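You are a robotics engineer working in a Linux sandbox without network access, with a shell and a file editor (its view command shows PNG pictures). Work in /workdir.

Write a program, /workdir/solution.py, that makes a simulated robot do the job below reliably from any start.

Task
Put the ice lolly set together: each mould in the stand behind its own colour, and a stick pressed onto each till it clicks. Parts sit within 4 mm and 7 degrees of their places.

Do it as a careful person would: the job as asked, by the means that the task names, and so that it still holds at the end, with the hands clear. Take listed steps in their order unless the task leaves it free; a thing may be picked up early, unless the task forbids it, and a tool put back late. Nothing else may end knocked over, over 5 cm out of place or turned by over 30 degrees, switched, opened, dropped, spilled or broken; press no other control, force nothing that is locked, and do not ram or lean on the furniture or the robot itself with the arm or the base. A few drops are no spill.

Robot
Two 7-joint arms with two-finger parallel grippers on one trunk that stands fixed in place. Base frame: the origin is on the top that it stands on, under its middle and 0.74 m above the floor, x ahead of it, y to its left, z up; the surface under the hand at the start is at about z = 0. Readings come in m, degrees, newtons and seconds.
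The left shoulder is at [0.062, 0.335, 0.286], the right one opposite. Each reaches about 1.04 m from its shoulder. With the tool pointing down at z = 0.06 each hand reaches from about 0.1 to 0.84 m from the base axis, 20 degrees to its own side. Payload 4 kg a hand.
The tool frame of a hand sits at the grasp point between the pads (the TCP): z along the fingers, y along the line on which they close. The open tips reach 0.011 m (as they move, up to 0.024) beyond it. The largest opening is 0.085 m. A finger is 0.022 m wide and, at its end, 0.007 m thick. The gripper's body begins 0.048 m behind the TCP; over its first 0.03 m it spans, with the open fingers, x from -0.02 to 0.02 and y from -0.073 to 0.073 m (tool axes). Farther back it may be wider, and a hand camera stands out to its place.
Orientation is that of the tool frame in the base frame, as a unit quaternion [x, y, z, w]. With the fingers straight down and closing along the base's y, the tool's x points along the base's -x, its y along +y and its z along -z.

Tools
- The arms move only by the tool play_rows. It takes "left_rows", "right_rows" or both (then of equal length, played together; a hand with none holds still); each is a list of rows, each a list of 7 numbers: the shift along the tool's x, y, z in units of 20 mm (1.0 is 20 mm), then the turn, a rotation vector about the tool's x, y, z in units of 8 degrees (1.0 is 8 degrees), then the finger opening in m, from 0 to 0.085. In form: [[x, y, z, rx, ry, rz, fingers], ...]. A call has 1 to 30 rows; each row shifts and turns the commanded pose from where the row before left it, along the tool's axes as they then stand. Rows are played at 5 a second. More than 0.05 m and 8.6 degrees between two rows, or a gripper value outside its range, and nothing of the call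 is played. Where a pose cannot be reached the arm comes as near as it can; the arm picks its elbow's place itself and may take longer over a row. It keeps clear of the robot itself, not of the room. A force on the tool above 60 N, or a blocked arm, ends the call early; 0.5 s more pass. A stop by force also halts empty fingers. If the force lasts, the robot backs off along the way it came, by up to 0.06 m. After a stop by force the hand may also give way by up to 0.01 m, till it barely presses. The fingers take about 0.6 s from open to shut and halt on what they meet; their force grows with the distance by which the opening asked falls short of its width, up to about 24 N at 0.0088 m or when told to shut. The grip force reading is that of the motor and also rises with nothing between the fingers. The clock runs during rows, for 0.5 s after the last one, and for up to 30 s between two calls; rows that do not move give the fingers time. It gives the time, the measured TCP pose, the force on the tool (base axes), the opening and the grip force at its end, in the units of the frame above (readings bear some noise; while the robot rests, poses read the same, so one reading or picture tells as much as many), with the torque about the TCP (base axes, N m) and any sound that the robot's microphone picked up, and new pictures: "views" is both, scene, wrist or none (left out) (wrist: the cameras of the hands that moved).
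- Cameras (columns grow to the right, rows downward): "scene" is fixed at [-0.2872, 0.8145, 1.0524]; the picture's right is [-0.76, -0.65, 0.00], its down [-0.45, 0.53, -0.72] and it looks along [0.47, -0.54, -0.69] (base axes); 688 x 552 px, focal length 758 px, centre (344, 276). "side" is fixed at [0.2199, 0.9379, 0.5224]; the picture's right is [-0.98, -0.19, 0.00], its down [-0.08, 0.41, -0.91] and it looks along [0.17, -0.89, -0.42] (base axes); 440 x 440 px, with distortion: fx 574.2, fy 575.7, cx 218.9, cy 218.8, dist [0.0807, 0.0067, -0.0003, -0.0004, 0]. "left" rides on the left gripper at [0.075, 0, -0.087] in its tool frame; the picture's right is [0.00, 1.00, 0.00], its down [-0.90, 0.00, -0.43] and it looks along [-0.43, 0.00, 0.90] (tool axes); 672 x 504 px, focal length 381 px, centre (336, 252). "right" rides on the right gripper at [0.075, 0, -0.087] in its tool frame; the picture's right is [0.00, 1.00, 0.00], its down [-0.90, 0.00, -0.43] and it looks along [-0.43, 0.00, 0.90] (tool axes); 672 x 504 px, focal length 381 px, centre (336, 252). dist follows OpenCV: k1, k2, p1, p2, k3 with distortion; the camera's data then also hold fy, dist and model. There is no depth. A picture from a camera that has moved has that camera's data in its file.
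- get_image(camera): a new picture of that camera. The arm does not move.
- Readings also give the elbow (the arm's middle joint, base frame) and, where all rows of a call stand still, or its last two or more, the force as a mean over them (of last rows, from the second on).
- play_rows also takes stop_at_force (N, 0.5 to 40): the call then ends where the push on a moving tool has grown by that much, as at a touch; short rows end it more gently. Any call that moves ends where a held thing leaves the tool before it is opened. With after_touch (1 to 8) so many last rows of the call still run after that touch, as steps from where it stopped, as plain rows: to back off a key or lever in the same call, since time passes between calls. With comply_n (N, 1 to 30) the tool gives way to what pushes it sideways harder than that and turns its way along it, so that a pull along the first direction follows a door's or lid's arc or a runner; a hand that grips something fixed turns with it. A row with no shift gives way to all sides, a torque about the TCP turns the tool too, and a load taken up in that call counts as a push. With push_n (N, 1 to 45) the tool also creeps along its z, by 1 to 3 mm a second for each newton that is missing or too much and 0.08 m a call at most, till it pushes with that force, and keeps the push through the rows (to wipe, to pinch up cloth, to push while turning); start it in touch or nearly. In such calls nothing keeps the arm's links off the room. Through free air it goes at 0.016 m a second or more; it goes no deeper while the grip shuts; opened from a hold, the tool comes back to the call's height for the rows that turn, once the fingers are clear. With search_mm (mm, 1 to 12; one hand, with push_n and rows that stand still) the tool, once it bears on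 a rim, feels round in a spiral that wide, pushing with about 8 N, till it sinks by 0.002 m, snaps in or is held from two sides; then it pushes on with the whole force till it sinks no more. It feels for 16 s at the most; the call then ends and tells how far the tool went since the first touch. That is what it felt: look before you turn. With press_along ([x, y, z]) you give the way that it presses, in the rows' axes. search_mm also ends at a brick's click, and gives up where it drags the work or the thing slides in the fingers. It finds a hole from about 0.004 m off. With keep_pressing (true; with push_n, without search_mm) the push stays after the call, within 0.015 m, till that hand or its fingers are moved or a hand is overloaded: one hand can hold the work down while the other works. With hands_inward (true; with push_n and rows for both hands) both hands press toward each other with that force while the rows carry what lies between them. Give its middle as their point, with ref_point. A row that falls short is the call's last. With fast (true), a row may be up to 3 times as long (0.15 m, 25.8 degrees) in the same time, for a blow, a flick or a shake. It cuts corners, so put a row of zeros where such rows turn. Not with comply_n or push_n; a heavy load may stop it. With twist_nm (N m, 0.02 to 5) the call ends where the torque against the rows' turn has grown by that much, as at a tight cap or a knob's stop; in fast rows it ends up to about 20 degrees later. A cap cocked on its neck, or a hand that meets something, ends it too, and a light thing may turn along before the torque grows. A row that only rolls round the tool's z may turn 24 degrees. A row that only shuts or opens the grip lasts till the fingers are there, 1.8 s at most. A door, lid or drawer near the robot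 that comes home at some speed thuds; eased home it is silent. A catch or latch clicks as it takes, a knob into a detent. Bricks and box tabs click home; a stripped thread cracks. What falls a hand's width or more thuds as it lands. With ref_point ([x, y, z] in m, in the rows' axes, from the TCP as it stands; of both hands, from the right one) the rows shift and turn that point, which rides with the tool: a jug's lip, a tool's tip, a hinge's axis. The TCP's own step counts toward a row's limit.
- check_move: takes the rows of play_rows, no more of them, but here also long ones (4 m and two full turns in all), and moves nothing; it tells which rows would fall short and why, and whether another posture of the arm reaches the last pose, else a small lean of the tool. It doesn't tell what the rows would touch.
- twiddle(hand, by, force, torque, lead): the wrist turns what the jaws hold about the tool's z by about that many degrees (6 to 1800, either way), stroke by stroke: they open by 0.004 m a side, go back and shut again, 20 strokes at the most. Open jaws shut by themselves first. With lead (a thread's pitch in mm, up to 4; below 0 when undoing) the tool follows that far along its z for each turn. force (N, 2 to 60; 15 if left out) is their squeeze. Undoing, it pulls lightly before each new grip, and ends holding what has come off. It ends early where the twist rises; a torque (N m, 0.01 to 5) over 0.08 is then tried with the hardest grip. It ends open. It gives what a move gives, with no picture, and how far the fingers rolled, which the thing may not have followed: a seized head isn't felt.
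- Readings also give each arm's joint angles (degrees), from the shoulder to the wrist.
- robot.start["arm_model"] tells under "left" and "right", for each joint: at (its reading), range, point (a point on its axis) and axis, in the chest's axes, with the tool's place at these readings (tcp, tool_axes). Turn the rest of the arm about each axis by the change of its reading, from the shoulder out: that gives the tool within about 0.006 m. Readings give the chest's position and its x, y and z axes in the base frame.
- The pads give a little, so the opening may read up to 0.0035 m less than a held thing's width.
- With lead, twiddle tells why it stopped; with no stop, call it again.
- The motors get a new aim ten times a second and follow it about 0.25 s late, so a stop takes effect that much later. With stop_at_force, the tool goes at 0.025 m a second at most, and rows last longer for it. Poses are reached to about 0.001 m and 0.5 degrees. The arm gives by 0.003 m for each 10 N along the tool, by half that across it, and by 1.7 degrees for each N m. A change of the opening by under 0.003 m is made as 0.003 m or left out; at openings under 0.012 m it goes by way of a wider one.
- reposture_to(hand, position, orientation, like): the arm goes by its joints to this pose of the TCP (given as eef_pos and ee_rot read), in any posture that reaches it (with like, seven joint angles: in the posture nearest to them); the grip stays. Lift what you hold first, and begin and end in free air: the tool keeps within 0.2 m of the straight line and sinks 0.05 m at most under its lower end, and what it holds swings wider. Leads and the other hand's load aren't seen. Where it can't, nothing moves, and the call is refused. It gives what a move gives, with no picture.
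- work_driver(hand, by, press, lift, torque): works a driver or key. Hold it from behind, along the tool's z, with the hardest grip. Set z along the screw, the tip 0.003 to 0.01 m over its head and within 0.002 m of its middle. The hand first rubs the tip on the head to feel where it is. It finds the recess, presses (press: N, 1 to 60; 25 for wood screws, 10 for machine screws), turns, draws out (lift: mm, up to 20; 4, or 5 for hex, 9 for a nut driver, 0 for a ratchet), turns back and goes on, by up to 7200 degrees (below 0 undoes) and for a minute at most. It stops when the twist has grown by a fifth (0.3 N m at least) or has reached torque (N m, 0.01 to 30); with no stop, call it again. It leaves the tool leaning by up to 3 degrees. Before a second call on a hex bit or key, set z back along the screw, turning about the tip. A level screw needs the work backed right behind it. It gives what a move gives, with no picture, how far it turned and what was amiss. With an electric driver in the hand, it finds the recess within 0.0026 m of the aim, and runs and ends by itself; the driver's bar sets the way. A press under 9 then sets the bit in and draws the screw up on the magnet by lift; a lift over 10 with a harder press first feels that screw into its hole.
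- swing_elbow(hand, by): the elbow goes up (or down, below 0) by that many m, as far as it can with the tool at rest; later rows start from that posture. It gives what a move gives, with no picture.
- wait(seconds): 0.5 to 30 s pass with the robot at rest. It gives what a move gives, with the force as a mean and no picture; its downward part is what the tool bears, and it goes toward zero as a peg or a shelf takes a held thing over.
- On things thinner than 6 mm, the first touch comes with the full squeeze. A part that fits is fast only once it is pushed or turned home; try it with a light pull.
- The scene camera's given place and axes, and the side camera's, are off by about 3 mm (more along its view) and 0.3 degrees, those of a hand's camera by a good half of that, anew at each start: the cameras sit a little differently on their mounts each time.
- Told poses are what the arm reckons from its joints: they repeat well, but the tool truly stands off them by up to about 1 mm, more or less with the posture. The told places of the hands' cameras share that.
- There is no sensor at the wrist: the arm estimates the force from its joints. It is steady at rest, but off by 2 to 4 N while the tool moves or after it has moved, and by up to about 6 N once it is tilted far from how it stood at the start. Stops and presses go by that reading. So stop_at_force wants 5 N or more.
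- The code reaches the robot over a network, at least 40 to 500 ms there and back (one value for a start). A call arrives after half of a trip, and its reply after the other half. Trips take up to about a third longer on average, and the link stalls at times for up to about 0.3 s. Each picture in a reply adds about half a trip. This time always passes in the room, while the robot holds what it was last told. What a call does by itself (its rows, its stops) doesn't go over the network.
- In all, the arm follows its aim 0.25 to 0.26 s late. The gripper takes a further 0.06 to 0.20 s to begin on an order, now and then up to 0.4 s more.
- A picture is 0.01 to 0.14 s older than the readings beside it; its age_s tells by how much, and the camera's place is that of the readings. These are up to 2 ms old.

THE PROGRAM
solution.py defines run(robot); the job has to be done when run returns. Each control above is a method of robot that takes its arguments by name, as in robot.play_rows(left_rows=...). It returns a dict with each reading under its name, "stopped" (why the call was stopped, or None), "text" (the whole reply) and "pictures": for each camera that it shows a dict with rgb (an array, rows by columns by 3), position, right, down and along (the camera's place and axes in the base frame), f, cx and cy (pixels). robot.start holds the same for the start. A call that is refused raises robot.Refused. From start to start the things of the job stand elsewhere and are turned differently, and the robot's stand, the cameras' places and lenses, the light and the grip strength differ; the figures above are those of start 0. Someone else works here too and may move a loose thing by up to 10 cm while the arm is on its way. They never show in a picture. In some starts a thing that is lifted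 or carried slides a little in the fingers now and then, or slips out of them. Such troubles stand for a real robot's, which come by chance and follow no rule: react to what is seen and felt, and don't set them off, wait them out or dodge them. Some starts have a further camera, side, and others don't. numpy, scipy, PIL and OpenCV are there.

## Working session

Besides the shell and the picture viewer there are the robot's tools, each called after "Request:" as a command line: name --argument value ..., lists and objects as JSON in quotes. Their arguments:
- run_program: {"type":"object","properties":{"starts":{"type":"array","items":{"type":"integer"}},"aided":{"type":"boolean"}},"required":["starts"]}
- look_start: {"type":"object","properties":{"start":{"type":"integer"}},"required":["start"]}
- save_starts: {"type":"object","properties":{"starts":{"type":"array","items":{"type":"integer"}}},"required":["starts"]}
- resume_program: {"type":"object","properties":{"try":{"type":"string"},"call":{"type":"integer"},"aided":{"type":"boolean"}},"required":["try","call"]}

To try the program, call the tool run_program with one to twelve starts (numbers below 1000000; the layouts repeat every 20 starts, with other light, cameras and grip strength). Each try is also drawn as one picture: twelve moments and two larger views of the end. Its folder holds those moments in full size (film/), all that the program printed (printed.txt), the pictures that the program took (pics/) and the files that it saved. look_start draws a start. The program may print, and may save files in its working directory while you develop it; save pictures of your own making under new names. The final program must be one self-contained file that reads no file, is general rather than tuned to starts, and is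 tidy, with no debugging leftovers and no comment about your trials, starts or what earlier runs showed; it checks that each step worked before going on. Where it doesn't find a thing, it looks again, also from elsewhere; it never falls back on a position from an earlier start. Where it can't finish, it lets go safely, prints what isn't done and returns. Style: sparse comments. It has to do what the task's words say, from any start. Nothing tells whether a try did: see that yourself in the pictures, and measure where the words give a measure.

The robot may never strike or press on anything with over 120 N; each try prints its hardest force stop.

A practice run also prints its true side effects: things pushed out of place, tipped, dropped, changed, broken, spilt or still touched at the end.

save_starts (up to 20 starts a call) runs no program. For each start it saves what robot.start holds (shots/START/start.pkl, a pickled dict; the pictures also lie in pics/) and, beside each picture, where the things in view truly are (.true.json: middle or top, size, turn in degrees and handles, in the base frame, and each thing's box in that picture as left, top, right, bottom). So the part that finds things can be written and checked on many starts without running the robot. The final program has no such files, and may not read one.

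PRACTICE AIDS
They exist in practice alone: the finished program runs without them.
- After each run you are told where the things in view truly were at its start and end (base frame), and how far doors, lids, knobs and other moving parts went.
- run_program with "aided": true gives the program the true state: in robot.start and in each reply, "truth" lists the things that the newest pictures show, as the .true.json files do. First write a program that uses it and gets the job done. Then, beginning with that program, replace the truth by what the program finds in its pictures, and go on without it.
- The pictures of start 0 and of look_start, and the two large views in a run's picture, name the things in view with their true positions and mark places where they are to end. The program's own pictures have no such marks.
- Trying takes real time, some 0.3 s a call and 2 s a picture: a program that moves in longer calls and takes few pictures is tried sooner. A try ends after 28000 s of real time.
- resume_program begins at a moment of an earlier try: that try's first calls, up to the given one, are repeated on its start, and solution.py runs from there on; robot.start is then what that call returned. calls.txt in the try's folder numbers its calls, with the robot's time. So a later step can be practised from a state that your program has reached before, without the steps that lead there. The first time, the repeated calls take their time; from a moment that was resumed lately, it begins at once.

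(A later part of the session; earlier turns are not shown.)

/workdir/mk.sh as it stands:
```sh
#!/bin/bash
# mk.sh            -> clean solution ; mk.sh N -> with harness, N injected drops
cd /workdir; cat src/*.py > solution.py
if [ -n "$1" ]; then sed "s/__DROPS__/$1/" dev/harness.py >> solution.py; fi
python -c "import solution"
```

```bash
cd /workdir && sed -n 270,520p src/d_job.py; cat dev/harness.py; cat tr.sh dev/verdict.py
```

```text
                if total < best[0] and grasp.from_top:
                    total += min(self.placing(hand, part, grasp.pose, grasp.width)[0], 5)
                elif total < best[0]:
                    total += min([4, *takeovers(part.at(grasp.pose.inv()), grasp.width).values()])
                if total < best[0]:
                    best = total, (hand, grasp, grasp.width + spare)
        return best[1]

    def plan_meeting(self, giver, taker):
        """Where both hands meet so that the taker gets the part from its top."""
        load, options = giver.load, []
        for grasp, cost in takeovers(load, giver.width).items():
            if self.placing(taker, load, grasp.pose, grasp.width)[1] is None:
                continue
            relative = load.pose @ grasp.pose
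            middle, across = unit(UP + relative.rot[:, 2]), unit(UP - relative.rot[:, 2])
            level_out = np.array([np.cross(across, middle), across, middle])
            for heading, pitch, bias, y, z in grid((-30, 0, 30), (-20, 0, 20), (-15, 0, 15), (-0.08, 0.02, 0.12), (0.2, 0.26)):
                facing = turn('ZYX', (heading, pitch, bias)) @ turn('z', 90 + 90 * giver.outward) @ DOWN
                tool = Pose((0.35, y, z), facing @ level_out)
                strain = giver.strain(tool) + max(taker.strain(backed(tool @ relative, by)) for by in (0, 0.06))
                options.append((cost + strain + 5 * z + (abs(heading) + abs(pitch) + abs(bias)) / 150, tool, grasp))
        for cost, tool, grasp in sorted(options, key=lambda option: option[0])[:300]:
            movers = giver.body(tool) + gripper(tool @ load.pose @ grasp.pose, 0.06)
            if cost < np.inf and gap(movers, self.things()) > 0.02:
                return tool, grasp
        return None

    def plan_stroke(self, part, contact, way):
        """A hand, and the two poses between which its shut fingertips pass through the contact."""
        others, options = self.things(part), []
        if min(thing.distance(contact - 0.022 * way + 0.01 * UP) for thing in others) < 0.009:
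            return None
        for tilt, heading, yaw in [(0, 0, yaw) for yaw in range(0, 360, 15)] + [*grid([20], range(0, 360, 90), range(0, 360, 30))]:
            rot = turn('ZYZ', (heading, tilt, yaw - heading)) @ DOWN
            start, end = (backed(Pose(contact + by * way, rot), tip_reach(0)) for by in (-0.022, 0.035))
            options += [(hand.strain(backed(start, 0.05)) + hand.strain(backed(end, 0.05)) + tilt / 20
                         + 2 * norm(contact - hand.shoulder), hand, start, end) for hand in self.hands]
        for cost, hand, start, end in sorted(options, key=lambda option: option[0]):
            if (cost < np.inf and all(gap(gripper(backed(start, by), 0), [part, *others]) > 0.0025 for by in (0, 0.03))
                    and all(gap(gripper(tool, 0), others) > 0.0025 for tool in glide(start, end, 0.02))):
                return hand, start, end
        return None

    def plan_shove(self, part):
        """A stroke that shoves a part toward open space."""
        others = self.things(part, self.table, self.board)
        middle = np.r_[part.pose.pos[:2], max(part.pose.pos[2] - 0.008, BOARD_TOP + PLATE + 0.005)]

        def gain(way):
            gaps = [gap([part.at(part.pose.shifted(by * way + 0.003 * UP))], others) for by in (0.01, 0.02, 0.045)]
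            return gaps[-1] + 3 * min(gaps) - 0.1 * abs((middle + 0.045 * way - self.board.pose.pos)[0])

        for way in sorted((turn('z', yaw)[:, 0] for yaw in range(0, 360, 15)), key=gain, reverse=True)[:16]:
            for offset in (0, 0.012, -0.012, 0.024, -0.024):
                line = middle + offset * np.cross(UP, way) + np.arange(-0.06, 0.04, 0.002)[:, None] * way
                inside = line[part.distance(line + 0.004 * UP) < 0.001]
                if stroke := len(inside) > 1 and self.plan_stroke(part, inside[0], way):
                    return stroke
        return None

    # ---- handling

    def close_on(self, hand, part, grasp):
        tool = part.pose @ grasp.pose
        hand.shift(backed(tool, 0.045))
        if hand.feel(tool, 8) and norm(hand.tool.pos - tool.pos) > 0.004:
            hand.shift(backed(tool, 0.055))
            raise Trouble('the fingers met something on their way')
        opening = hand.opening
        hand.set_fingers(0)
        if not max(grasp.width - 0.005, 0.0007) < hand.width < grasp.width + 0.004:
            hand.set_fingers(max(opening, hand.width + 0.008))
            hand.shift(backed(tool, 0.055))
            raise Trouble('the fingers missed the part')
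        hand.load, hand.load_width = part.at(grasp.pose.inv()), hand.width

    def pick(self, part, hand, grasp, opening):
        self.failures[hand, grasp] += 0.5
        hand.opening = opening
        self.travel(hand, backed(part.pose @ grasp.pose, 0.055))
        view = self.look(hand)
        self.refresh(part, view, level(0.006, 10))
        if any(view.lacks(p, self.things(p)) for p in self.parts if p.shape is MOULD and not self.seated(p.colour)):
            raise Trouble('a mould is not where it was')
        if self.room(part, grasp, opening) < 0.0005:
            raise Trouble('no room for the fingers')
        self.close_on(hand, part, grasp)
        self.parts.remove(part)
        self.failures[hand, grasp] -= 0.5 if grasp.from_top else 0.2

    def shove(self, hand, start, end):
        self.failures['shove'] += 1
        hand.opening = 0.0
        self.travel(hand, backed(start, 0.05))
        if not hand.feel(start):
            hand.feel(end, 10)
        hand.shift(backed(hand.tool.shifted(0.1 * (start.pos - end.pos)), 0.06))
        raise Trouble('a part had to be pushed clear')

    def hand_over(self, giver, tool, grasp):
        taker = self.other(giver)
        self.travel(giver, tool)
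        self.measure_load(giver, self.look(giver))
        taker.opening = grasp.width + 0.022
        part = giver.carried(giver.tool)[0]
        ready = backed(part.pose @ grasp.pose, 0.055)
        taker.go(self.route(taker, backed(ready, 0.04)) + glide(backed(ready, 0.04), ready, 0.02))
        try:
            self.refresh(part, self.look(taker).without_loads(), freedom(0.006, 4))
            self.close_on(taker, part, grasp)
        except Trouble:
            taker.shift(backed(ready, 0.04))
            raise
        giver.release()
        giver.shift(backed(giver.tool, 0.08))
        self.park(giver)

    def line_up(self, hand, base, height):
        """Looks at the held part and its place, and brings the part to this height above it."""
        for _ in range(4):
            view = self.look(hand)
            self.measure_load(hand, view)
            self.refresh(base, view, level(0.005, 4))
            tool = min((self.seat(hand.load, base) @ flip @ hand.load.pose.inv() for flip in FLIPS),
                       key=lambda pose: norm(rotvec(pose.rot.T @ hand.tool.rot)))
            settled = same_pose(hand.tool, tool.raised(height), 0.006, 4)
            hand.shift(tool.raised(max(height, hand.tool.pos[2] - tool.pos[2])))
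            if hand.tool.pos[2] > tool.pos[2] + height + 0.003:
                hand.shift(tool.raised(height))
            if settled:
                return tool
        raise Trouble('the part does not stay put in the fingers')

    def seat_mould(self, hand, tool):
        hand.feel(tool.raised(-0.008), 6)
        if hand.tool.pos[2] > tool.pos[2] + 0.003:
            hand.press(10, search_mm=4)
        return hand.tool.pos[2] < tool.pos[2] + 0.003

    def seat_stick(self, hand, tool, colour):
        hand.heard = ''
        hand.feel(tool.raised(-0.005), 6)
        if 'snap' not in hand.heard and hand.tool.pos[2] < tool.pos[2] + 0.012:
            hand.press(30, search_mm=3)
        home = hand.tool.pos[2] < tool.pos[2] + 0.003
        if 'snap' not in hand.heard and home:
            hand.press(45)
        self.pressed[colour] += 2 if 'snap' in hand.heard else int(home)
        return home or 'snap' in hand.heard

    def insert(self, hand, base, tool):
        is_mould = hand.load.shape is MOULD
        height = 0.053 if is_mould else 0.07
        if not is_mould and same_pose(hand.tool, tool, 0.009, 10) and self.seat_stick(hand, tool, base.colour):
            return
        tops = [p.top for p in self.parts if p.shape is MOULD or norm(p.pose.pos[:2] - tool.pos[:2]) < 0.15]
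        self.travel(hand, tool.raised(max(height, max(tops, default=0) + 0.015 - hand.carried(tool)[0].foot)))
        for _ in range(3):
            tool = self.line_up(hand, base, height)
            if self.seat_mould(hand, tool) if is_mould else self.seat_stick(hand, tool, base.colour):
                return
            hand.shift(tool.raised(height))
        raise Trouble('the part does not go into its place')

    def place(self, hand, base, tool):
        self.insert(hand, base, tool)
        part = hand.load.at(self.seat(hand.load, base))
        hand.release()
        self.parts.append(part)
        hand.shift(hand.tool.raised(0.06))
        if not self.confirm(part, [self.look(hand)], freedom(0.002, 2)):
            raise Trouble('the part is not seen in its place')

    def set_down(self, hand):
        """Puts the held part on a free spot of the board."""
        held = hand.carried(hand.tool)[0]
        low = hand.tool.raised(BOARD_TOP - held.foot)
        spots = self.board.pose(grid(np.linspace(-0.09, 0.09, 7), np.linspace(-0.34, 0.34, 23), [0]))
        tools = [low.shifted((spot - held.pose.pos) * [1, 1, 0]) for spot in spots]
        tool = max((t for t in tools if hand.strain(t) < np.inf), default=low,
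                   key=lambda t: gap(hand.body(t.raised(0.01)), self.things(self.board, self.table), 0.05) - 0.03 * norm(t.pos - low.pos))
        self.travel(hand, tool.raised(0.03))
        hand.feel(tool.raised(-0.01), 6)
        self.parts += hand.carried(hand.tool)
        hand.release()
        hand.shift(backed(hand.tool, 0.06))

    def deliver(self, hand):
        part = hand.carried(hand.tool)[0]
        if self.seat_is_free(part):
            if tool := self.placing(hand, part, hand.load.pose.inv(), hand.width)[1]:
                return self.place(hand, self.base_for(part), tool)
            if meeting := self.plan_meeting(hand, self.other(hand)):
                return self.hand_over(hand, *meeting)
        self.set_down(hand)
        raise Trouble('the part had to be put down')

    def step(self):
        """Does the next thing; tells whether there was one."""
        for hand in self.hands:
            if hand.load:
                self.deliver(hand)
                return True
        loose = [p for p in self.parts if p not in [*map(self.seated, COLOURS), *map(self.capped, COLOURS)]]
        loose.sort(key=lambda p: (p.pose.tilt < 5, norm(p.pose.pos - self.stand.pose.pos)))
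        moulds = [p for p in loose if p.shape is MOULD]
        for group in (moulds, loose):
            ready = [p for p in group if self.seat_is_free(p)]
            in_the_way = [p for p in loose if gap([p], [self.stand], 0.1) < 0.06] if group else []
            for part in ready or in_the_way:
                if plan := self.plan_pick(part):
                    self.pick(part, *plan)
                    return True
            for part in ready or in_the_way:
                if plan := self.failures['shove'] < 6 and self.plan_shove(part):
                    self.shove(*plan)
        return False

    def do(self):
        for _ in range(20):
            try:
                self.survey()
                if not self.step():
                    return
                while self.step():
                    pass
            except (Trouble, self.robot.Refused) as trouble:
                print(f'Looking again: {trouble}.')

    def finish(self):
        for hand in self.hands:
            with suppress(Trouble, self.robot.Refused):
                if hand.load:
                    self.set_down(hand)
            with suppress(Trouble, self.robot.Refused):
                self.park(hand)
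        print('Not done: ' + '; '.join(self.undone()) + '.' if self.undone() else 'The set is put together.')


def run(robot):
    job = Job(robot)
    job.do()
    job.finish()


# ================= dev harness =================
import pickle, time, traceback, zlib
DROPS = __DROPS__
_out = None
def T(*a):
    print(*a, file=_out, flush=True)
def fmt(p): return f"({p.pos[0]:.4f},{p.pos[1]:.4f},{p.pos[2]:.4f}) yaw {p.yaw:.0f} tilt {p.tilt:.0f}"
class Proxy:
    def __init__(s, robot):
        s.r, s.start, s.Refused, s.log = robot, robot.start, robot.Refused, []
        s.last = robot.start; s.truth = None; s.drops = 0; s.job = None; s.cpu = 0
        s.rng = np.random.default_rng(zlib.crc32(b''.join(p['rgb'].tobytes() for p in robot.start['pictures'].values())))
    def __getattr__(s, name):
        def call(**kw):
            try: reply = s.inject(kw) if name == 'play_rows' else getattr(s.r, name)(**kw)
            except s.Refused as e:
                s.log.append((name, kw, str(e))); T('   refused', name, str(e)[:150]); raise
            keep = dict(reply)
            if keep.get('pictures'):
                keep['pictures'] = {k: {**p, 'rgb': cv2.imencode('.png', p['rgb'])[1]} for k, p in keep['pictures'].items()}
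            s.log.append((name, kw, keep))
            if 'clock' in reply: s.last = reply
            if name == 'get_image': s.truth = reply.get('truth')
            extra = {k: v for k, v in reply.items() if k == 'heard' or 'short' in k}
            if (reply.get('stopped') and 'changed by as' not in reply['stopped']) or (extra and 'snap' not in str(extra)): T(f"   [{len(s.log)}]", name, str(reply.get('stopped'))[:70], str(extra)[:200])
            return reply
        return call
    def inject(s, kw):
        side = 'left' if 'left_rows' in kw else 'right'; rows = kw[side + '_rows']
        hand = s.job.hands[side == 'right']
        far = norm(np.array(rows)[:, :3]).sum() * 0.02
        if s.drops < DROPS and hand.load and len(kw) == 2 and far > 0.2 and s.rng.random() < 0.3:
            j = int(s.rng.integers(4, len(rows) - 1)); s.drops += 1
            rows = [list(r) for r in rows[:j + 2]]
            for r in rows[-3:]: r[6] = min(0.085, hand.width + 0.014)
            s.r.play_rows(**{side + '_rows': rows}, views='none')
            reply = s.r.play_rows(**{side + '_rows': [[0] * 7]}, views='none')
            T('   INJECTED DROP'); reply['stopped'] = 'the held thing left the tool'
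            return reply
        return s.r.play_rows(**kw)
def versus(robot, thing):
    key = {MOULD: thing.colour + ' lolly', STICK: 'lolly stick', STAND: 'stand', REST: 'rest'}[thing.shape]
    c = thing.pose.pos + UP * {STAND: 0.023, REST: 0.031}.get(thing.shape, 0)
    ts = [t for n, k, r in robot.log[-12:] if isinstance(r, dict) for t in r.get('truth') or [] if key in t['name']][::-1]
    if not ts: return ''
    t = min(ts, key=lambda t: round(norm(c - t['centre']), 3))
    return f"err {((c - t['centre']) * 1e3).round(1)} tilt {t['tilt']}" + (f" dyaw {wrap(thing.pose.yaw - t['yaw'], 180):.1f}" if t['tilt'] < 10 else '')
def traced(cls, name, robot, before=None, after=None):
    f = getattr(cls, name)
    def g(self, *a, **k):
        t0 = time.process_time()
        if before: T(f"{robot.last['clock']:.0f}s [{len(robot.log)}] {name}", before(self, *a))
        try: r = f(self, *a, **k)
        except Exception as e:
            if not getattr(e, 'told', 0): T(f'  !! [{len(robot.log)}]', name, repr(e)); e.told = 1
            raise
        if after: T(f'  [{len(robot.log)}] {name} {time.process_time() - t0:.1f}s', after(self, r, *a))
        return r
    setattr(cls, name, g)
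def instrument(robot):
    global best_fit
    plain, scores = best_fit, []
    def best_fit(*a):
        r = plain(*a); scores.append(round(float(r[0]), 2)); return r
    def pop():
        r = list(scores); scores.clear(); return r
    joints = lambda h: np.round(h.reading[h.side + '_joint angles']).astype(int)
    traced(Job, 'recognise', robot, after=lambda j, r, v: f"views {len(v)} spots {len(r)} order {j.order and ''.join(c[0] for c in j.order)} {pop()}" + ''.join(
        f"\n      {t.colour} {fmt(t.pose)} {versus(robot, t)}" for t in [j.stand, j.rest, *j.parts] if t and t.pose.tilt > 4) + f" parts {len(j.parts)}")
    traced(Job, 'pick', robot, before=lambda j, p, h, g, o: f"{p.colour} {h.side} w {g.width:.3f} cost {g.cost:.1f} top {g.from_top} lean {lean(p.pose @ g.pose):.0f} open {o:.3f}",
           after=lambda j, r, p, h, g, o: f"w {h.width} {joints(h)}")
    traced(Job, 'refresh', robot, after=lambda j, r, t, *a: f"{t.colour} {pop()} {versus(robot, t)}")
    traced(Job, 'measure_load', robot, after=lambda j, r, h, v: f"{(h.load.pose.pos * 1e3).round(1)} {pop()} {versus(robot, h.carried(h.tool)[0])}")
    traced(Job, 'confirm', robot)
    traced(Job, 'place', robot, before=lambda j, h, *a: f"{h.load.colour} {h.side}", after=lambda j, r, h, *a: f"{pop()} {versus(robot, j.parts[-1])} {joints(h)}")
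    traced(Job, 'seat_mould', robot, after=lambda j, r, h, t: f"{r} dz {(h.tool.pos - t.pos) * 1e3}")
    traced(Job, 'seat_stick', robot, after=lambda j, r, h, t, c: f"{r} dz {(h.tool.pos - t.pos) * 1e3} {h.heard}")
    traced(Job, 'plan_meeting', robot, after=lambda j, r, *a: r and f"{fmt(r[0])}")
    traced(Job, 'plan_pick', robot, after=lambda j, r, p: f"{p.colour} {bool(r)}")
    traced(Job, 'hand_over', robot, before=lambda j, h, *a: h.side, after=lambda j, r, h, *a: f"{joints(h)} {joints(j.other(h))}")
    traced(Job, 'plan_shove', robot, after=lambda j, r, p: f"{p.colour} " + (f"{r[0].side} {fmt(r[1])} {(r[2].pos - r[1].pos) * 1e3}" if r else 'None'))
    traced(Job, 'shove', robot)
    traced(Job, 'set_down', robot, before=lambda j, h: h.side)
    for n in ('route', 'survey', 'close_on', 'line_up'): traced(Job, n, robot)
    traced(Hand, 'go', robot)
def run(robot):
    global _out
    _out = open('trace.txt', 'w'); np.set_printoptions(precision=1, suppress=True)
    robot = Proxy(robot); instrument(robot)
    if 'arm_model' not in robot.start:
        robot.start = {'arm_model': {'left': {'point': [[0.06, 0.33, -0.1283]]}, 'right': {'point': [[0.06, -0.33, -0.1283]]}}, **robot.start}
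    try:
        job = robot.job = Job(robot)
        job.do(); job.finish(); T('END', job.undone(), robot.last['clock'], 'cpu', round(time.process_time()))
    except Exception:
        T(traceback.format_exc()); print('CRASH', traceback.format_exc()[-300:])
    finally:
        pickle.dump((dict(robot.start), robot.log), open('log.pkl', 'wb'))
#!/bin/bash
# brief trace: troubles and recoveries
for d in "$@"; do echo "== $d"; awk '/INJECTED|!!|left the tool|recognise|^      |hand_over|shove|set_down|plan_meeting|top False|False|END|refused|short|Error|Trace|File|stopped/ {print}' $d/trace.txt | cut -c1-${W:-170}; done
# one line per harness run: judged from the last truths in the log
import sys,pickle,re,numpy as np
for d in sys.argv[1:]:
    t=open(d+'/trace.txt').read()
    print(d[5:], 'inj',t.count('INJECTED'),'real',len(re.findall(r'stopped in row.*left the tool',t)),'handovers',len(re.findall(r'hand_over \d',t)), re.findall(r'END.*',t), [x[:70] for x in re.findall(r'!! (.*)',t) if 'slipped' not in x], re.findall(r'\[\d+\] seat_\w+ \S+ False',t))
```

```bash
cd /workdir && ./mk.sh 3
```

```text
(no output)
```

Request:
run_program --starts '[117,118,119,100,101,104,135]' --aided true

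```text
start 117: the program ran to its end; ended at 481 s after 201 calls; force stops 0; side effects: none; picture: runs/017_start117/film.png
truly, at the start (base frame, m): lolly stand middle [0.32, 0.071, 0.031], turned -52.0 degrees; red lolly mould middle [0.395, 0.36, 0.052], turned -90.0 degrees; yellow lolly mould middle [0.297, 0.253, 0.052], turned 96.0 degrees; green lolly mould middle [0.28, 0.35, 0.052], turned -90.0 degrees; purple lolly mould middle [0.4, 0.26, 0.052], turned -90.0 degrees; lolly stick middle [0.27, -0.21, 0.063], turned 0.0 degrees; lolly stick middle [0.317, -0.21, 0.063], turned 0.0 degrees; lolly stick middle [0.363, -0.21, 0.063], turned 0.0 degrees; lolly stick middle [0.41, -0.21, 0.063], turned 0.0 degrees; stick rest middle [0.34, -0.21, 0.039], turned -90.0 degrees; lolly set leaflet middle [0.603, 0.249, 0.133], turned -91.0 degrees; teal prep board middle [0.34, 0.05, 0.004], turned -90.0 degrees
truly, at the end (base frame, m): lolly stand middle [0.32, 0.071, 0.031], turned -52.0 degrees; red lolly mould middle [0.269, 0.135, 0.057], turned -52.0 degrees; yellow lolly mould middle [0.302, 0.092, 0.057], turned -52.0 degrees; green lolly mould middle [0.337, 0.05, 0.057], turned 128.0 degrees; purple lolly mould middle [0.37, 0.007, 0.057], turned -52.0 degrees; lolly stick middle [0.337, 0.05, 0.092], turned -51.0 degrees; lolly stick middle [0.269, 0.135, 0.092], turned -51.0 degrees; lolly stick middle [0.302, 0.092, 0.092], turned -52.0 degrees; lolly stick middle [0.37, 0.007, 0.092], turned -51.0 degrees; stick rest middle [0.339, -0.21, 0.039], turned -90.0 degrees; lolly set leaflet middle [0.603, 0.249, 0.133], turned -91.0 degrees
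Looking again: a part slipped out of the fingers.
The set is put together.

start 118: the program ran to its end; ended at 570 s after 232 calls; force stops 0; side effects: none; picture: runs/017_start118/film.png
truly, at the start (base frame, m): lolly stand middle [0.329, 0.153, 0.031], turned -3.0 degrees; red lolly mould middle [0.395, 0.41, 0.052], turned -90.0 degrees; yellow lolly mould middle [0.284, 0.283, 0.052], turned 152.0 degrees; green lolly mould middle [0.273, 0.387, 0.052], turned -27.0 degrees; purple lolly mould middle [0.387, 0.294, 0.052], turned -71.0 degrees; lolly stick middle [0.27, -0.16, 0.063], turned 0.0 degrees; lolly stick middle [0.317, -0.16, 0.063], turned 0.0 degrees; lolly stick middle [0.363, -0.16, 0.063], turned 0.0 degrees; lolly stick middle [0.41, -0.16, 0.063], turned 0.0 degrees; lolly set leaflet middle [0.588, 0.3, 0.133], turned -90.0 degrees; stick rest middle [0.34, -0.16, 0.039], turned -90.0 degrees; teal prep board middle [0.34, 0.1, 0.004], turned -90.0 degrees
truly, at the end (base frame, m): lolly stand middle [0.33, 0.153, 0.031], turned -3.0 degrees; red lolly mould middle [0.249, 0.158, 0.057], turned 177.0 degrees; yellow lolly mould middle [0.303, 0.155, 0.057], turned -3.0 degrees; green lolly mould middle [0.356, 0.152, 0.057], turned 177.0 degrees; purple lolly mould middle [0.411, 0.149, 0.057], turned 177.0 degrees; lolly stick middle [0.356, 0.152, 0.092], turned -3.0 degrees; lolly stick middle [0.249, 0.158, 0.092], turned -3.0 degrees; lolly stick middle [0.303, 0.155, 0.092], turned 177.0 degrees; lolly stick middle [0.411, 0.149, 0.092], turned -3.0 degrees; lolly set leaflet middle [0.588, 0.3, 0.133], turned -90.0 degrees; stick rest middle [0.339, -0.16, 0.039], turned -90.0 degrees
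Looking again: a part slipped out of the fingers.
Looking again: a part slipped out of the fingers.
Looking again: a part slipped out of the fingers.
The set is put together.

start 119: the program ran to its end; ended at 413 s after 189 calls; force stops 0; side effects: none; picture: runs/017_start119/film.png
truly, at the start (base frame, m): lolly stand middle [0.275, 0.049, 0.031], turned -90.0 degrees; red lolly mould middle [0.329, 0.359, 0.052], turned -90.0 degrees; yellow lolly mould middle [0.2, 0.257, 0.052], turned 128.0 degrees; green lolly mould middle [0.219, 0.368, 0.052], turned 120.0 degrees; purple lolly mould middle [0.334, 0.259, 0.052], turned -90.0 degrees; lolly stick middle [0.206, -0.211, 0.063], turned 0.0 degrees; lolly stick middle [0.252, -0.211, 0.063], turned 0.0 degrees; lolly stick middle [0.299, -0.211, 0.063], turned 0.0 degrees; lolly stick middle [0.346, -0.211, 0.063], turned 0.0 degrees; lolly set leaflet middle [0.554, 0.285, 0.133], turned -90.0 degrees; stick rest middle [0.276, -0.211, 0.039], turned -90.0 degrees; teal prep board middle [0.275, 0.049, 0.004], turned -90.0 degrees
truly, at the end (base frame, m): lolly stand middle [0.274, 0.049, 0.031], turned -90.0 degrees; red lolly mould middle [0.274, 0.131, 0.057], turned -90.0 degrees; yellow lolly mould middle [0.274, 0.077, 0.057], turned 90.0 degrees; green lolly mould middle [0.274, 0.023, 0.057], turned -90.0 degrees; purple lolly mould middle [0.274, -0.031, 0.057], turned -90.0 degrees; lolly stick middle [0.274, 0.023, 0.092], turned 90.0 degrees; lolly stick middle [0.274, 0.131, 0.092], turned -91.0 degrees; lolly stick middle [0.274, 0.077, 0.092], turned -90.0 degrees; lolly stick middle [0.274, -0.031, 0.093], turned -90.0 degrees; lolly set leaflet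 middle [0.554, 0.285, 0.133], turned -90.0 degrees; stick rest middle [0.276, -0.211, 0.039], turned -90.0 degrees
Looking again: a part slipped out of the fingers.
Looking again: the left hand has no clear way.
The set is put together.

start 100: the program ran to its end; ended at 796 s after 302 calls; force stops 0; side effects: none; picture: runs/017_start100/film.png
truly, at the start (base frame, m): lolly stand middle [0.332, 0.122, 0.031], turned 53.0 degrees; red lolly mould middle [0.395, 0.41, 0.052], turned -90.0 degrees; yellow lolly mould middle [0.271, 0.31, 0.052], turned -19.0 degrees; green lolly mould middle [0.26, 0.393, 0.052], turned 168.0 degrees; purple lolly mould middle [0.4, 0.31, 0.052], turned -90.0 degrees; lolly stick middle [0.27, -0.16, 0.063], turned 0.0 degrees; lolly stick middle [0.317, -0.16, 0.063], turned 0.0 degrees; lolly stick middle [0.363, -0.16, 0.063], turned 0.0 degrees; lolly stick middle [0.41, -0.16, 0.063], turned 0.0 degrees; stick rest middle [0.34, -0.16, 0.039], turned -90.0 degrees; teal prep board middle [0.34, 0.1, 0.004], turned -90.0 degrees; lolly set leaflet middle [0.601, 0.285, 0.133], turned -91.0 degrees
truly, at the end (base frame, m): lolly stand middle [0.332, 0.122, 0.031], turned 53.0 degrees; red lolly mould middle [0.284, 0.058, 0.057], turned -127.0 degrees; yellow lolly mould middle [0.317, 0.1, 0.057], turned -127.0 degrees; green lolly mould middle [0.348, 0.144, 0.057], turned 53.0 degrees; purple lolly mould middle [0.381, 0.187, 0.057], turned -128.0 degrees; lolly stick middle [0.348, 0.144, 0.092], turned 53.0 degrees; lolly stick middle [0.284, 0.058, 0.092], turned -128.0 degrees; lolly stick middle [0.317, 0.1, 0.092], turned 53.0 degrees; lolly stick middle [0.381, 0.187, 0.092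], turned 53.0 degrees; lolly set leaflet middle [0.601, 0.285, 0.133], turned -91.0 degrees; stick rest middle [0.34, -0.16, 0.039], turned -90.0 degrees
Looking again: a part slipped out of the fingers.
Looking again: a part slipped out of the fingers.
Looking again: a part slipped out of the fingers.
Looking again: a part slipped out of the fingers.
Looking again: the right hand has no clear way.
The set is put together.

start 101: the program ran to its end; ended at 352 s after 179 calls; force stops 0; side effects: none; picture: runs/017_start101/film.png
truly, at the start (base frame, m): lolly stand middle [0.317, 0.025, 0.031], turned -82.0 degrees; red lolly mould middle [0.386, 0.301, 0.052], turned 161.0 degrees; yellow lolly mould middle [0.26, 0.205, 0.052], turned -90.0 degrees; green lolly mould middle [0.255, 0.305, 0.052], turned -90.0 degrees; purple lolly mould middle [0.375, 0.215, 0.052], turned -90.0 degrees; lolly stick middle [0.244, -0.255, 0.063], turned 0.0 degrees; lolly stick middle [0.291, -0.255, 0.063], turned 0.0 degrees; lolly stick middle [0.338, -0.255, 0.063], turned 0.0 degrees; lolly stick middle [0.384, -0.255, 0.063], turned 0.0 degrees; lolly set leaflet middle [0.593, 0.208, 0.133], turned -90.0 degrees; stick rest middle [0.314, -0.255, 0.039], turned -90.0 degrees; teal prep board middle [0.315, 0.005, 0.004], turned -90.0 degrees
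truly, at the end (base frame, m): lolly stand middle [0.316, 0.025, 0.031], turned -82.0 degrees; red lolly mould middle [0.304, 0.106, 0.057], turned 98.0 degrees; yellow lolly mould middle [0.313, 0.053, 0.057], turned -81.0 degrees; green lolly mould middle [0.32, -0.001, 0.057], turned -82.0 degrees; purple lolly mould middle [0.329, -0.055, 0.057], turned -82.0 degrees; lolly stick middle [0.329, -0.055, 0.092], turned -82.0 degrees; lolly stick middle [0.313, 0.053, 0.092], turned -82.0 degrees; lolly stick middle [0.304, 0.106, 0.092], turned -82.0 degrees; lolly stick middle [0.32, -0.001, 0.092], turned -82.0 degrees; stick rest middle [0.313, -0.255, 0.039], turned -90.0 degrees; lolly set leaflet middle [0.593, 0.208, 0.133], turned -90.0 degrees
Looking again: a part slipped out of the fingers.
Looking again: a part slipped out of the fingers.
The set is put together.

start 104: the program ran to its end; ended at 720 s after 274 calls; force stops 0; side effects: none; picture: runs/017_start104/film.png
truly, at the start (base frame, m): lolly stand middle [0.29, 0.05, 0.031], turned -90.0 degrees; red lolly mould middle [0.34, 0.373, 0.052], turned -78.0 degrees; yellow lolly mould middle [0.254, 0.249, 0.052], turned -111.0 degrees; green lolly mould middle [0.23, 0.35, 0.052], turned -90.0 degrees; purple lolly mould middle [0.35, 0.26, 0.052], turned -90.0 degrees; lolly stick middle [0.22, -0.21, 0.063], turned 0.0 degrees; lolly stick middle [0.267, -0.21, 0.063], turned 0.0 degrees; lolly stick middle [0.313, -0.21, 0.063], turned 0.0 degrees; lolly stick middle [0.36, -0.21, 0.063], turned 0.0 degrees; lolly set leaflet middle [0.552, 0.271, 0.133], turned -88.0 degrees; stick rest middle [0.29, -0.21, 0.039], turned -90.0 degrees; teal prep board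 middle [0.29, 0.05, 0.004], turned -90.0 degrees
truly, at the end (base frame, m): lolly stand middle [0.289, 0.05, 0.031], turned -90.0 degrees; red lolly mould middle [0.288, 0.132, 0.057], turned -90.0 degrees; yellow lolly mould middle [0.288, 0.077, 0.057], turned -90.0 degrees; green lolly mould middle [0.289, 0.022, 0.057], turned -90.0 degrees; purple lolly mould middle [0.289, -0.031, 0.057], turned -90.0 degrees; lolly stick middle [0.289, 0.022, 0.092], turned 91.0 degrees; lolly stick middle [0.288, 0.132, 0.092], turned -91.0 degrees; lolly stick middle [0.288, 0.077, 0.092], turned -91.0 degrees; lolly stick middle [0.289, -0.031, 0.092], turned -89.0 degrees; lolly set leaflet middle [0.552, 0.271, 0.133], turned -88.0 degrees; stick rest middle [0.29, -0.209, 0.039], turned -90.0 degrees
Looking again: a part slipped out of the fingers.
Looking again: a part slipped out of the fingers.
Looking again: a part slipped out of the fingers.
Looking again: a part slipped out of the fingers.
The set is put together.

start 135: the program ran to its end; ended at 636 s after 252 calls; force stops 0; side effects: none; picture: runs/017_start135/film.png
truly, at the start (base frame, m): lolly stand middle [0.273, 0.055, 0.031], turned -154.0 degrees; red lolly mould middle [0.345, 0.36, 0.052], turned -90.0 degrees; yellow lolly mould middle [0.235, 0.25, 0.052], turned -90.0 degrees; green lolly mould middle [0.242, 0.361, 0.052], turned 26.0 degrees; purple lolly mould middle [0.35, 0.26, 0.052], turned -90.0 degrees; lolly stick middle [0.22, -0.21, 0.063], turned 0.0 degrees; lolly stick middle [0.267, -0.21, 0.063], turned 0.0 degrees; lolly stick middle [0.313, -0.21, 0.063], turned 0.0 degrees; lolly stick middle [0.36, -0.21, 0.063], turned 0.0 degrees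; lolly set leaflet middle [0.545, 0.266, 0.133], turned -92.0 degrees; stick rest middle [0.29, -0.21, 0.039], turned -90.0 degrees; teal prep board middle [0.29, 0.05, 0.004], turned -90.0 degrees
truly, at the end (base frame, m): lolly stand middle [0.274, 0.055, 0.031], turned -154.0 degrees; red lolly mould middle [0.347, 0.09, 0.057], turned -154.0 degrees; yellow lolly mould middle [0.298, 0.067, 0.057], turned -154.0 degrees; green lolly mould middle [0.25, 0.043, 0.057], turned 26.0 degrees; purple lolly mould middle [0.201, 0.02, 0.057], turned -154.0 degrees; lolly stick middle [0.25, 0.043, 0.092], turned 26.0 degrees; lolly stick middle [0.347, 0.09, 0.092], turned 26.0 degrees; lolly stick middle [0.298, 0.067, 0.092], turned 26.0 degrees; lolly stick middle [0.201, 0.02, 0.092], turned 26.0 degrees; lolly set leaflet middle [0.545, 0.266, 0.133], turned -92.0 degrees; stick rest middle [0.289, -0.21, 0.039], turned -90.0 degrees
Looking again: a part slipped out of the fingers.
Looking again: a part slipped out of the fingers.
Looking again: a part slipped out of the fingers.
The set is put together.
```

```bash
cd /workdir && python dev/verdict.py runs/017*; ./tr.sh runs/017_start119 runs/017_start100; tail -30 runs/017_start119/trace.txt | cut -c1-200
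```

```text
017_start100 inj 3 real 2 handovers 3 ['END [] 795.6 cpu 70'] ["[245] route Trouble('the right hand has no clear way')"] []
017_start101 inj 2 real 0 handovers 0 ['END [] 351.8 cpu 20'] [] []
017_start104 inj 3 real 1 handovers 1 ['END [] 719.6 cpu 70'] ["[72] go Trouble('the right hand did not get where it was sent')"] []
017_start117 inj 1 real 0 handovers 2 ['END [] 481.1 cpu 49'] [] []
017_start118 inj 3 real 0 handovers 1 ['END [] 569.7 cpu 54'] [] []
017_start119 inj 1 real 0 handovers 1 ['END [] 412.7 cpu 36'] ["[83] route Trouble('the left hand has no clear way')", "[83] route Trouble('the left hand has no clear way')", "[85] route Trouble('the left hand has no clear way')"] []
017_start135 inj 3 real 0 handovers 2 ['END [] 636.3 cpu 61'] [] []
== runs/017_start119
  [9] recognise 3.5s views 4 spots 1 order None [0.59, 0.59, 0.64, 0.64, 0.53, 0.54, 0.53, 0.53, 0.02, 0.02, 0.03, 0.01, 0.0, 0.0, 0.0, 0.0, 0.5, 0.54, 0.55, 0.53] parts 
  [17] recognise 5.8s views 7 spots 0 order rygp [0.55, 0.55, 0.53, 0.55, 0.53, 0.52, 0.51, 0.53, 0.02, 0.06, 0.05, 0.06, 0.0, 0.0, 0.0, 0.0, 0.51, 0.5, 0.39, 0.47] parts
   INJECTED DROP
   [68] play_rows the held thing left the tool {}
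  !! [68] go Trouble('a part slipped out of the fingers')
  [77] recognise 3.9s views 4 spots 1 order rygp [0.46, 0.55, 0.64, 0.7, 0.55, 0.57, 0.55, 0.55, 0.0, 0.0, 0.01, 0.0, 0.0, 0.13, 0.58, 0.58]
      green (0.1624,0.3110,0.0287) yaw -85 tilt 88 err [1.4 1.  0.7] tilt 88 parts 8
  [77] recognise 3.9s views 4 spots 1 order rygp [0.46, 0.55, 0.64, 0.7, 0.55, 0.57, 0.55, 0.55, 0.0, 0.0, 0.01, 0.0, 0.0, 0.13, 0.58, 0.58]
      green (0.1624,0.3110,0.0287) yaw -85 tilt 88 err [1.4 1.  0.7] tilt 88 parts 8
158s [77] pick green left w 0.024 cost 2.3 top False lean 32 open 0.046
  [82] plan_meeting 2.6s (0.3500,0.1200,0.2000) yaw -90 tilt 105
178s [82] hand_over left
  !! [83] route Trouble('the left hand has no clear way')
  !! [83] route Trouble('the left hand has no clear way')
  !! [85] route Trouble('the left hand has no clear way')
  [91] recognise 1.8s views 3 spots 0 order rygp [0.47, 0.57, 0.64, 0.72, 0.56, 0.59, 0.57, 0.56, 0.0, 0.0, 0.02, 0.0, 0.0] parts 7
  [91] plan_meeting 2.8s (0.3500,0.1200,0.2000) yaw -90 tilt 105
200s [91] hand_over left
  [103] hand_over 0.4s [-5 -1 20 99  0 82 25] [ 25  17  -8 120 -68  36 -68]
   [123] play_rows stopped in row 5 (right hand): it sank and bears again, or is held fro {'heard': 'snap'}
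   [139] play_rows stopped in row 5 (right hand): it sank and bears again, or is held fro {'heard': 'snap'}
   [159] play_rows stopped in row 5 (left hand): it sank and bears again, or is held from {'heard': 'snap'}
  [187] recognise 2.0s views 4 spots 0 order rygp [0.41, 0.54, 0.7, 0.7, 0.01, 0.01, 0.0, 0.0, 0.51, 0.47, 0.49, 0.49] parts 8
END [] 412.7 cpu 36
== runs/017_start100
  [10] recognise 3.4s views 4 spots 0 order rygp [0.5, 0.49, 0.65, 0.65, 0.45, 0.5, 0.51, 0.5, 0.02, 0.14, 0.1, 0.06, 0.0, 0.0, 0.0, 0.0, 0.46, 0.4, 0.43, 0.51] parts 8
   INJECTED DROP
   [50] play_rows the held thing left the tool {}
  !! [50] go Trouble('a part slipped out of the fingers')
  [59] recognise 2.6s views 4 spots 0 order rygp [0.41, 0.46, 0.63, 0.68, 0.44, 0.48, 0.5, 0.5, 0.02, 0.02, 0.1, 0.02, 0.0, 0.0, 0.49, 0.44] parts 8
   INJECTED DROP
   [98] play_rows the held thing left the tool {}
  !! [98] go Trouble('a part slipped out of the fingers')
  [107] recognise 4.0s views 4 spots 1 order rygp [0.34, 0.43, 0.65, 0.7, 0.47, 0.49, 0.0, 0.53, 0.0, 0.0, 0.0, 0.0, 0.48, 0.48]
      white (0.2578,-0.0167,0.0290) yaw -107 tilt 102 err [ 1.8 -0.7  2. ] tilt 100 parts 8
  [113] recognise 7.0s views 7 spots 1 order rygp [0.34, 0.42, 0.59, 0.65, 0.45, 0.47, 0.0, 0.49, 0.0, 0.02, 0.0, 0.01, 0.47, 0.47]
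      white (0.2559,-0.0173,0.0266) yaw -112 tilt 100 err [-0.1 -1.3 -0.4] tilt 100 parts 8
261s [113] pick white left w 0.050 cost 2.3 top False lean 6 open 0.072
  [120] plan_meeting 1.6s (0.3500,0.1200,0.2000) yaw -90 tilt 112
290s [120] hand_over left
  [131] hand_over 0.5s [-41   0 -16  98   0  82  25] [ 10  23 -39 114 -28  23 -21]
   [136] play_rows stopped in row 5 (right hand): it sank and bears again, or is held fro {'heard': 'snap'}
   INJECTED DROP
   [146] play_rows the held thing left the tool {}
  !! [146] go Trouble('a part slipped out of the fingers')
  [156] recognise 4.6s views 4 spots 1 order rygp [0.33, 0.41, 0.5, 0.52, 0.42, 0.02, 0.06, 0.48, 0.41, 0.01, 0.02, 0.0, 0.42, 0.42]
      white (0.3472,-0.1561,0.1118) yaw -1 tilt 18 err [ 0.2 -0.1  1.8] tilt 20 parts 8
  [165] recognise 7.3s views 7 spots 1 order rygp [0.33, 0.39, 0.58, 0.66, 0.42, 0.05, 0.09, 0.43, 0.39, 0.01, 0.02, 0.0, 0.43, 0.43]
      white (0.3467,-0.1559,0.1102) yaw -1 tilt 19 err [-0.3  0.1  0.2] tilt 20 parts 8
   [179] play_rows stopped in row 5 (right hand): it sank and bears again, or is held fro {'heard': 'snap'}
   [197] play_rows stopped in row 5 (right hand): it sank and bears again, or is held fro {'heard': 'snap'}
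   [208] play_rows stopped in row 12 (right hand): the held thing left the tool; the comm {'heard': 'thud'}
  !! [208] go Trouble('a part slipped out of the fingers')
  [218] recognise 4.2s views 4 spots 1 order rygp [0.36, 0.47, 0.69, 0.69, 0.0, 0.0, 0.0, 0.0, 0.45, 0.45, 0.46, 0.0, 0.5, 0.5]
      white (0.3913,0.0076,0.0361) yaw -153 tilt 112 err [ 0.3 -1.4  0.1] tilt 113 parts 8
  [227] recognise 7.2s views 7 spots 1 order rygp [0.33, 0.44, 0.6, 0.6, 0.0, 0.0, 0.0, 0.0, 0.41, 0.4, 0.39, 0.0, 0.48, 0.48]
      white (0.3908,0.0088,0.0349) yaw -154 tilt 113 err [-0.2 -0.2 -1.1] tilt 113 parts 8
591s [227] pick white left w 0.004 cost 3.0 top False lean 7 open 0.026
  [232] plan_meeting 1.5s (0.3500,-0.0800,0.2000) yaw -136 tilt 132
611s [232] hand_over left
  [244] hand_over 0.4s [-42   0 -17  98   0  82  25] [-27  49  -6 129 -64  78 -24]
  !! [245] route Trouble('the right hand has no clear way')
   [248] play_rows stopped in row 17 (right hand): the held thing left the tool; the comm {'heard': 'thud'}
  !! [248] go Trouble('a part slipped out of the fingers')
  [254] recognise 5.2s views 3 spots 1 order rygp [0.34, 0.46, 0.66, 0.66, 0.0, 0.0, 0.0, 0.0, 0.43, 0.44, 0.43, 0.0, 0.39, 0.39, 0.38, 0.39, 0.24, 0.23]
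      white (0.1965,-0.4428,0.0364) yaw -66 tilt 124 err [-17.5  18.2   8.4] tilt 113 parts 8
  [261] recognise 4.4s views 6 spots 1 order rygp [0.34, 0.46, 0.57, 0.57, 0.0, 0.0, 0.0, 0.0, 0.43, 0.44, 0.43, 0.0, 0.55, 0.55]
      white (0.2136,-0.4610,0.0277) yaw -110 tilt 113 err [-0.4 -0.  -0.3] tilt 113 parts 8
699s [261] pick white right w 0.004 cost 3.0 top False lean 22 open 0.026
  [266] plan_meeting 1.0s (0.3500,0.1200,0.2000) yaw 129 tilt 125
716s [266] hand_over right
  [277] hand_over 0.4s [-28   0  -3  99   0  81  25] [-32  52  -5 124 -56  82 -27]
   [286] play_rows stopped in row 5 (left hand): it sank and bears again, or is held from {'heard': 'snap'}
  [298] recognise 2.0s views 4 spots 0 order rygp [0.36, 0.48, 0.6, 0.62, 0.0, 0.0, 0.0, 0.0, 0.43, 0.46, 0.46, 0.46] parts 8
END [] 795.6 cpu 70
  [136] measure_load 0.1s [ 0.  -0.1 37.5] [0.46, 0.44] err [-0.3 -0.1  0.1] tilt 0 dyaw -0.3
  [136] refresh 0.0s yellow [0.65] err [ 0.6 -0.  -0. ] tilt 0 dyaw -0.0
   [139] play_rows stopped in row 5 (right hand): it sank and bears again, or is held fro {'heard': 'snap'}
  [139] seat_stick 0.0s True dz [0.3 1.2 0.6] snap
  [142] place 0.5s [0.53] err [-0.4 -0.   0. ] tilt 0 dyaw -0.0 [ 57  28  -8  93   4  60 -66]
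  [142] plan_pick 0.0s white True
310s [142] pick white left w 0.012 cost 0.0 top True lean 0 open 0.034
  [148] refresh 0.0s white [0.36] err [ 0.1  0.1 -0.7] tilt 0 dyaw -0.5
  [151] pick 0.2s w 0.012 [ 60  48 -28  78  24  60  -1]
336s [151] place white left
  [153] measure_load 0.1s [ 0.6  0.  38.8] [0.41, 0.39] err [-0.4  0.3  0.5] tilt 0 dyaw 0.3
  [153] refresh 0.0s green [0.6] err [ 0.1  0.2 -0. ] tilt 0 dyaw 0.0
  [156] measure_load 0.1s [ 1.2 -0.  38.2] [0.41, 0.43] err [0.9 0.2 1. ] tilt 0 dyaw 0.3
  [156] refresh 0.0s green [0.58] err [ 0.2  0.2 -0. ] tilt 0 dyaw -0.2
   [159] play_rows stopped in row 5 (left hand): it sank and bears again, or is held from {'heard': 'snap'}
  [159] seat_stick 0.0s True dz [ 0.1 -1.5  1.2] snap
  [162] place 0.6s [0.5] err [ 0.2  0.2 -0. ] tilt 0 dyaw -0.2 [ 47  18 -11 109   4  54 -59]
  [162] plan_pick 0.0s white True
355s [162] pick white right w 0.012 cost 0.0 top True lean 0 open 0.034
  [165] refresh 0.0s white [0.37] err [-0.4 -0.1 -0.4] tilt 0 dyaw -0.1
  [168] pick 0.2s w 0.012 [ 11  22 -14 127  10  33  57]
372s [168] place white right
  [170] measure_load 0.1s [ 0.4 -0.1 39.2] [0.45, 0.44] err [-0.9 -0.2  1. ] tilt 1 dyaw -0.5
  [170] refresh 0.0s purple [0.66] err [-0.5 -0.1 -0. ] tilt 0 dyaw 0.2
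  [173] measure_load 0.1s [ 1.1 -0.1 38.4] [0.48, 0.49] err [0.5 0.5 1.9] tilt 0 dyaw -0.7
  [173] refresh 0.0s purple [0.67] err [-0.2 -0.  -0. ] tilt 0 dyaw 0.0
  [175] seat_stick 0.0s True dz [0.5 0.7 5.1] snap
  [178] place 0.5s [0.54] err [-0.2 -0.  -1. ] tilt 0 dyaw 0.0 [ 44  16 -13 110   5  54 -59]
  [187] recognise 2.0s views 4 spots 0 order rygp [0.41, 0.54, 0.7, 0.7, 0.01, 0.01, 0.0, 0.0, 0.51, 0.47, 0.49, 0.49] parts 8
END [] 412.7 cpu 36
```

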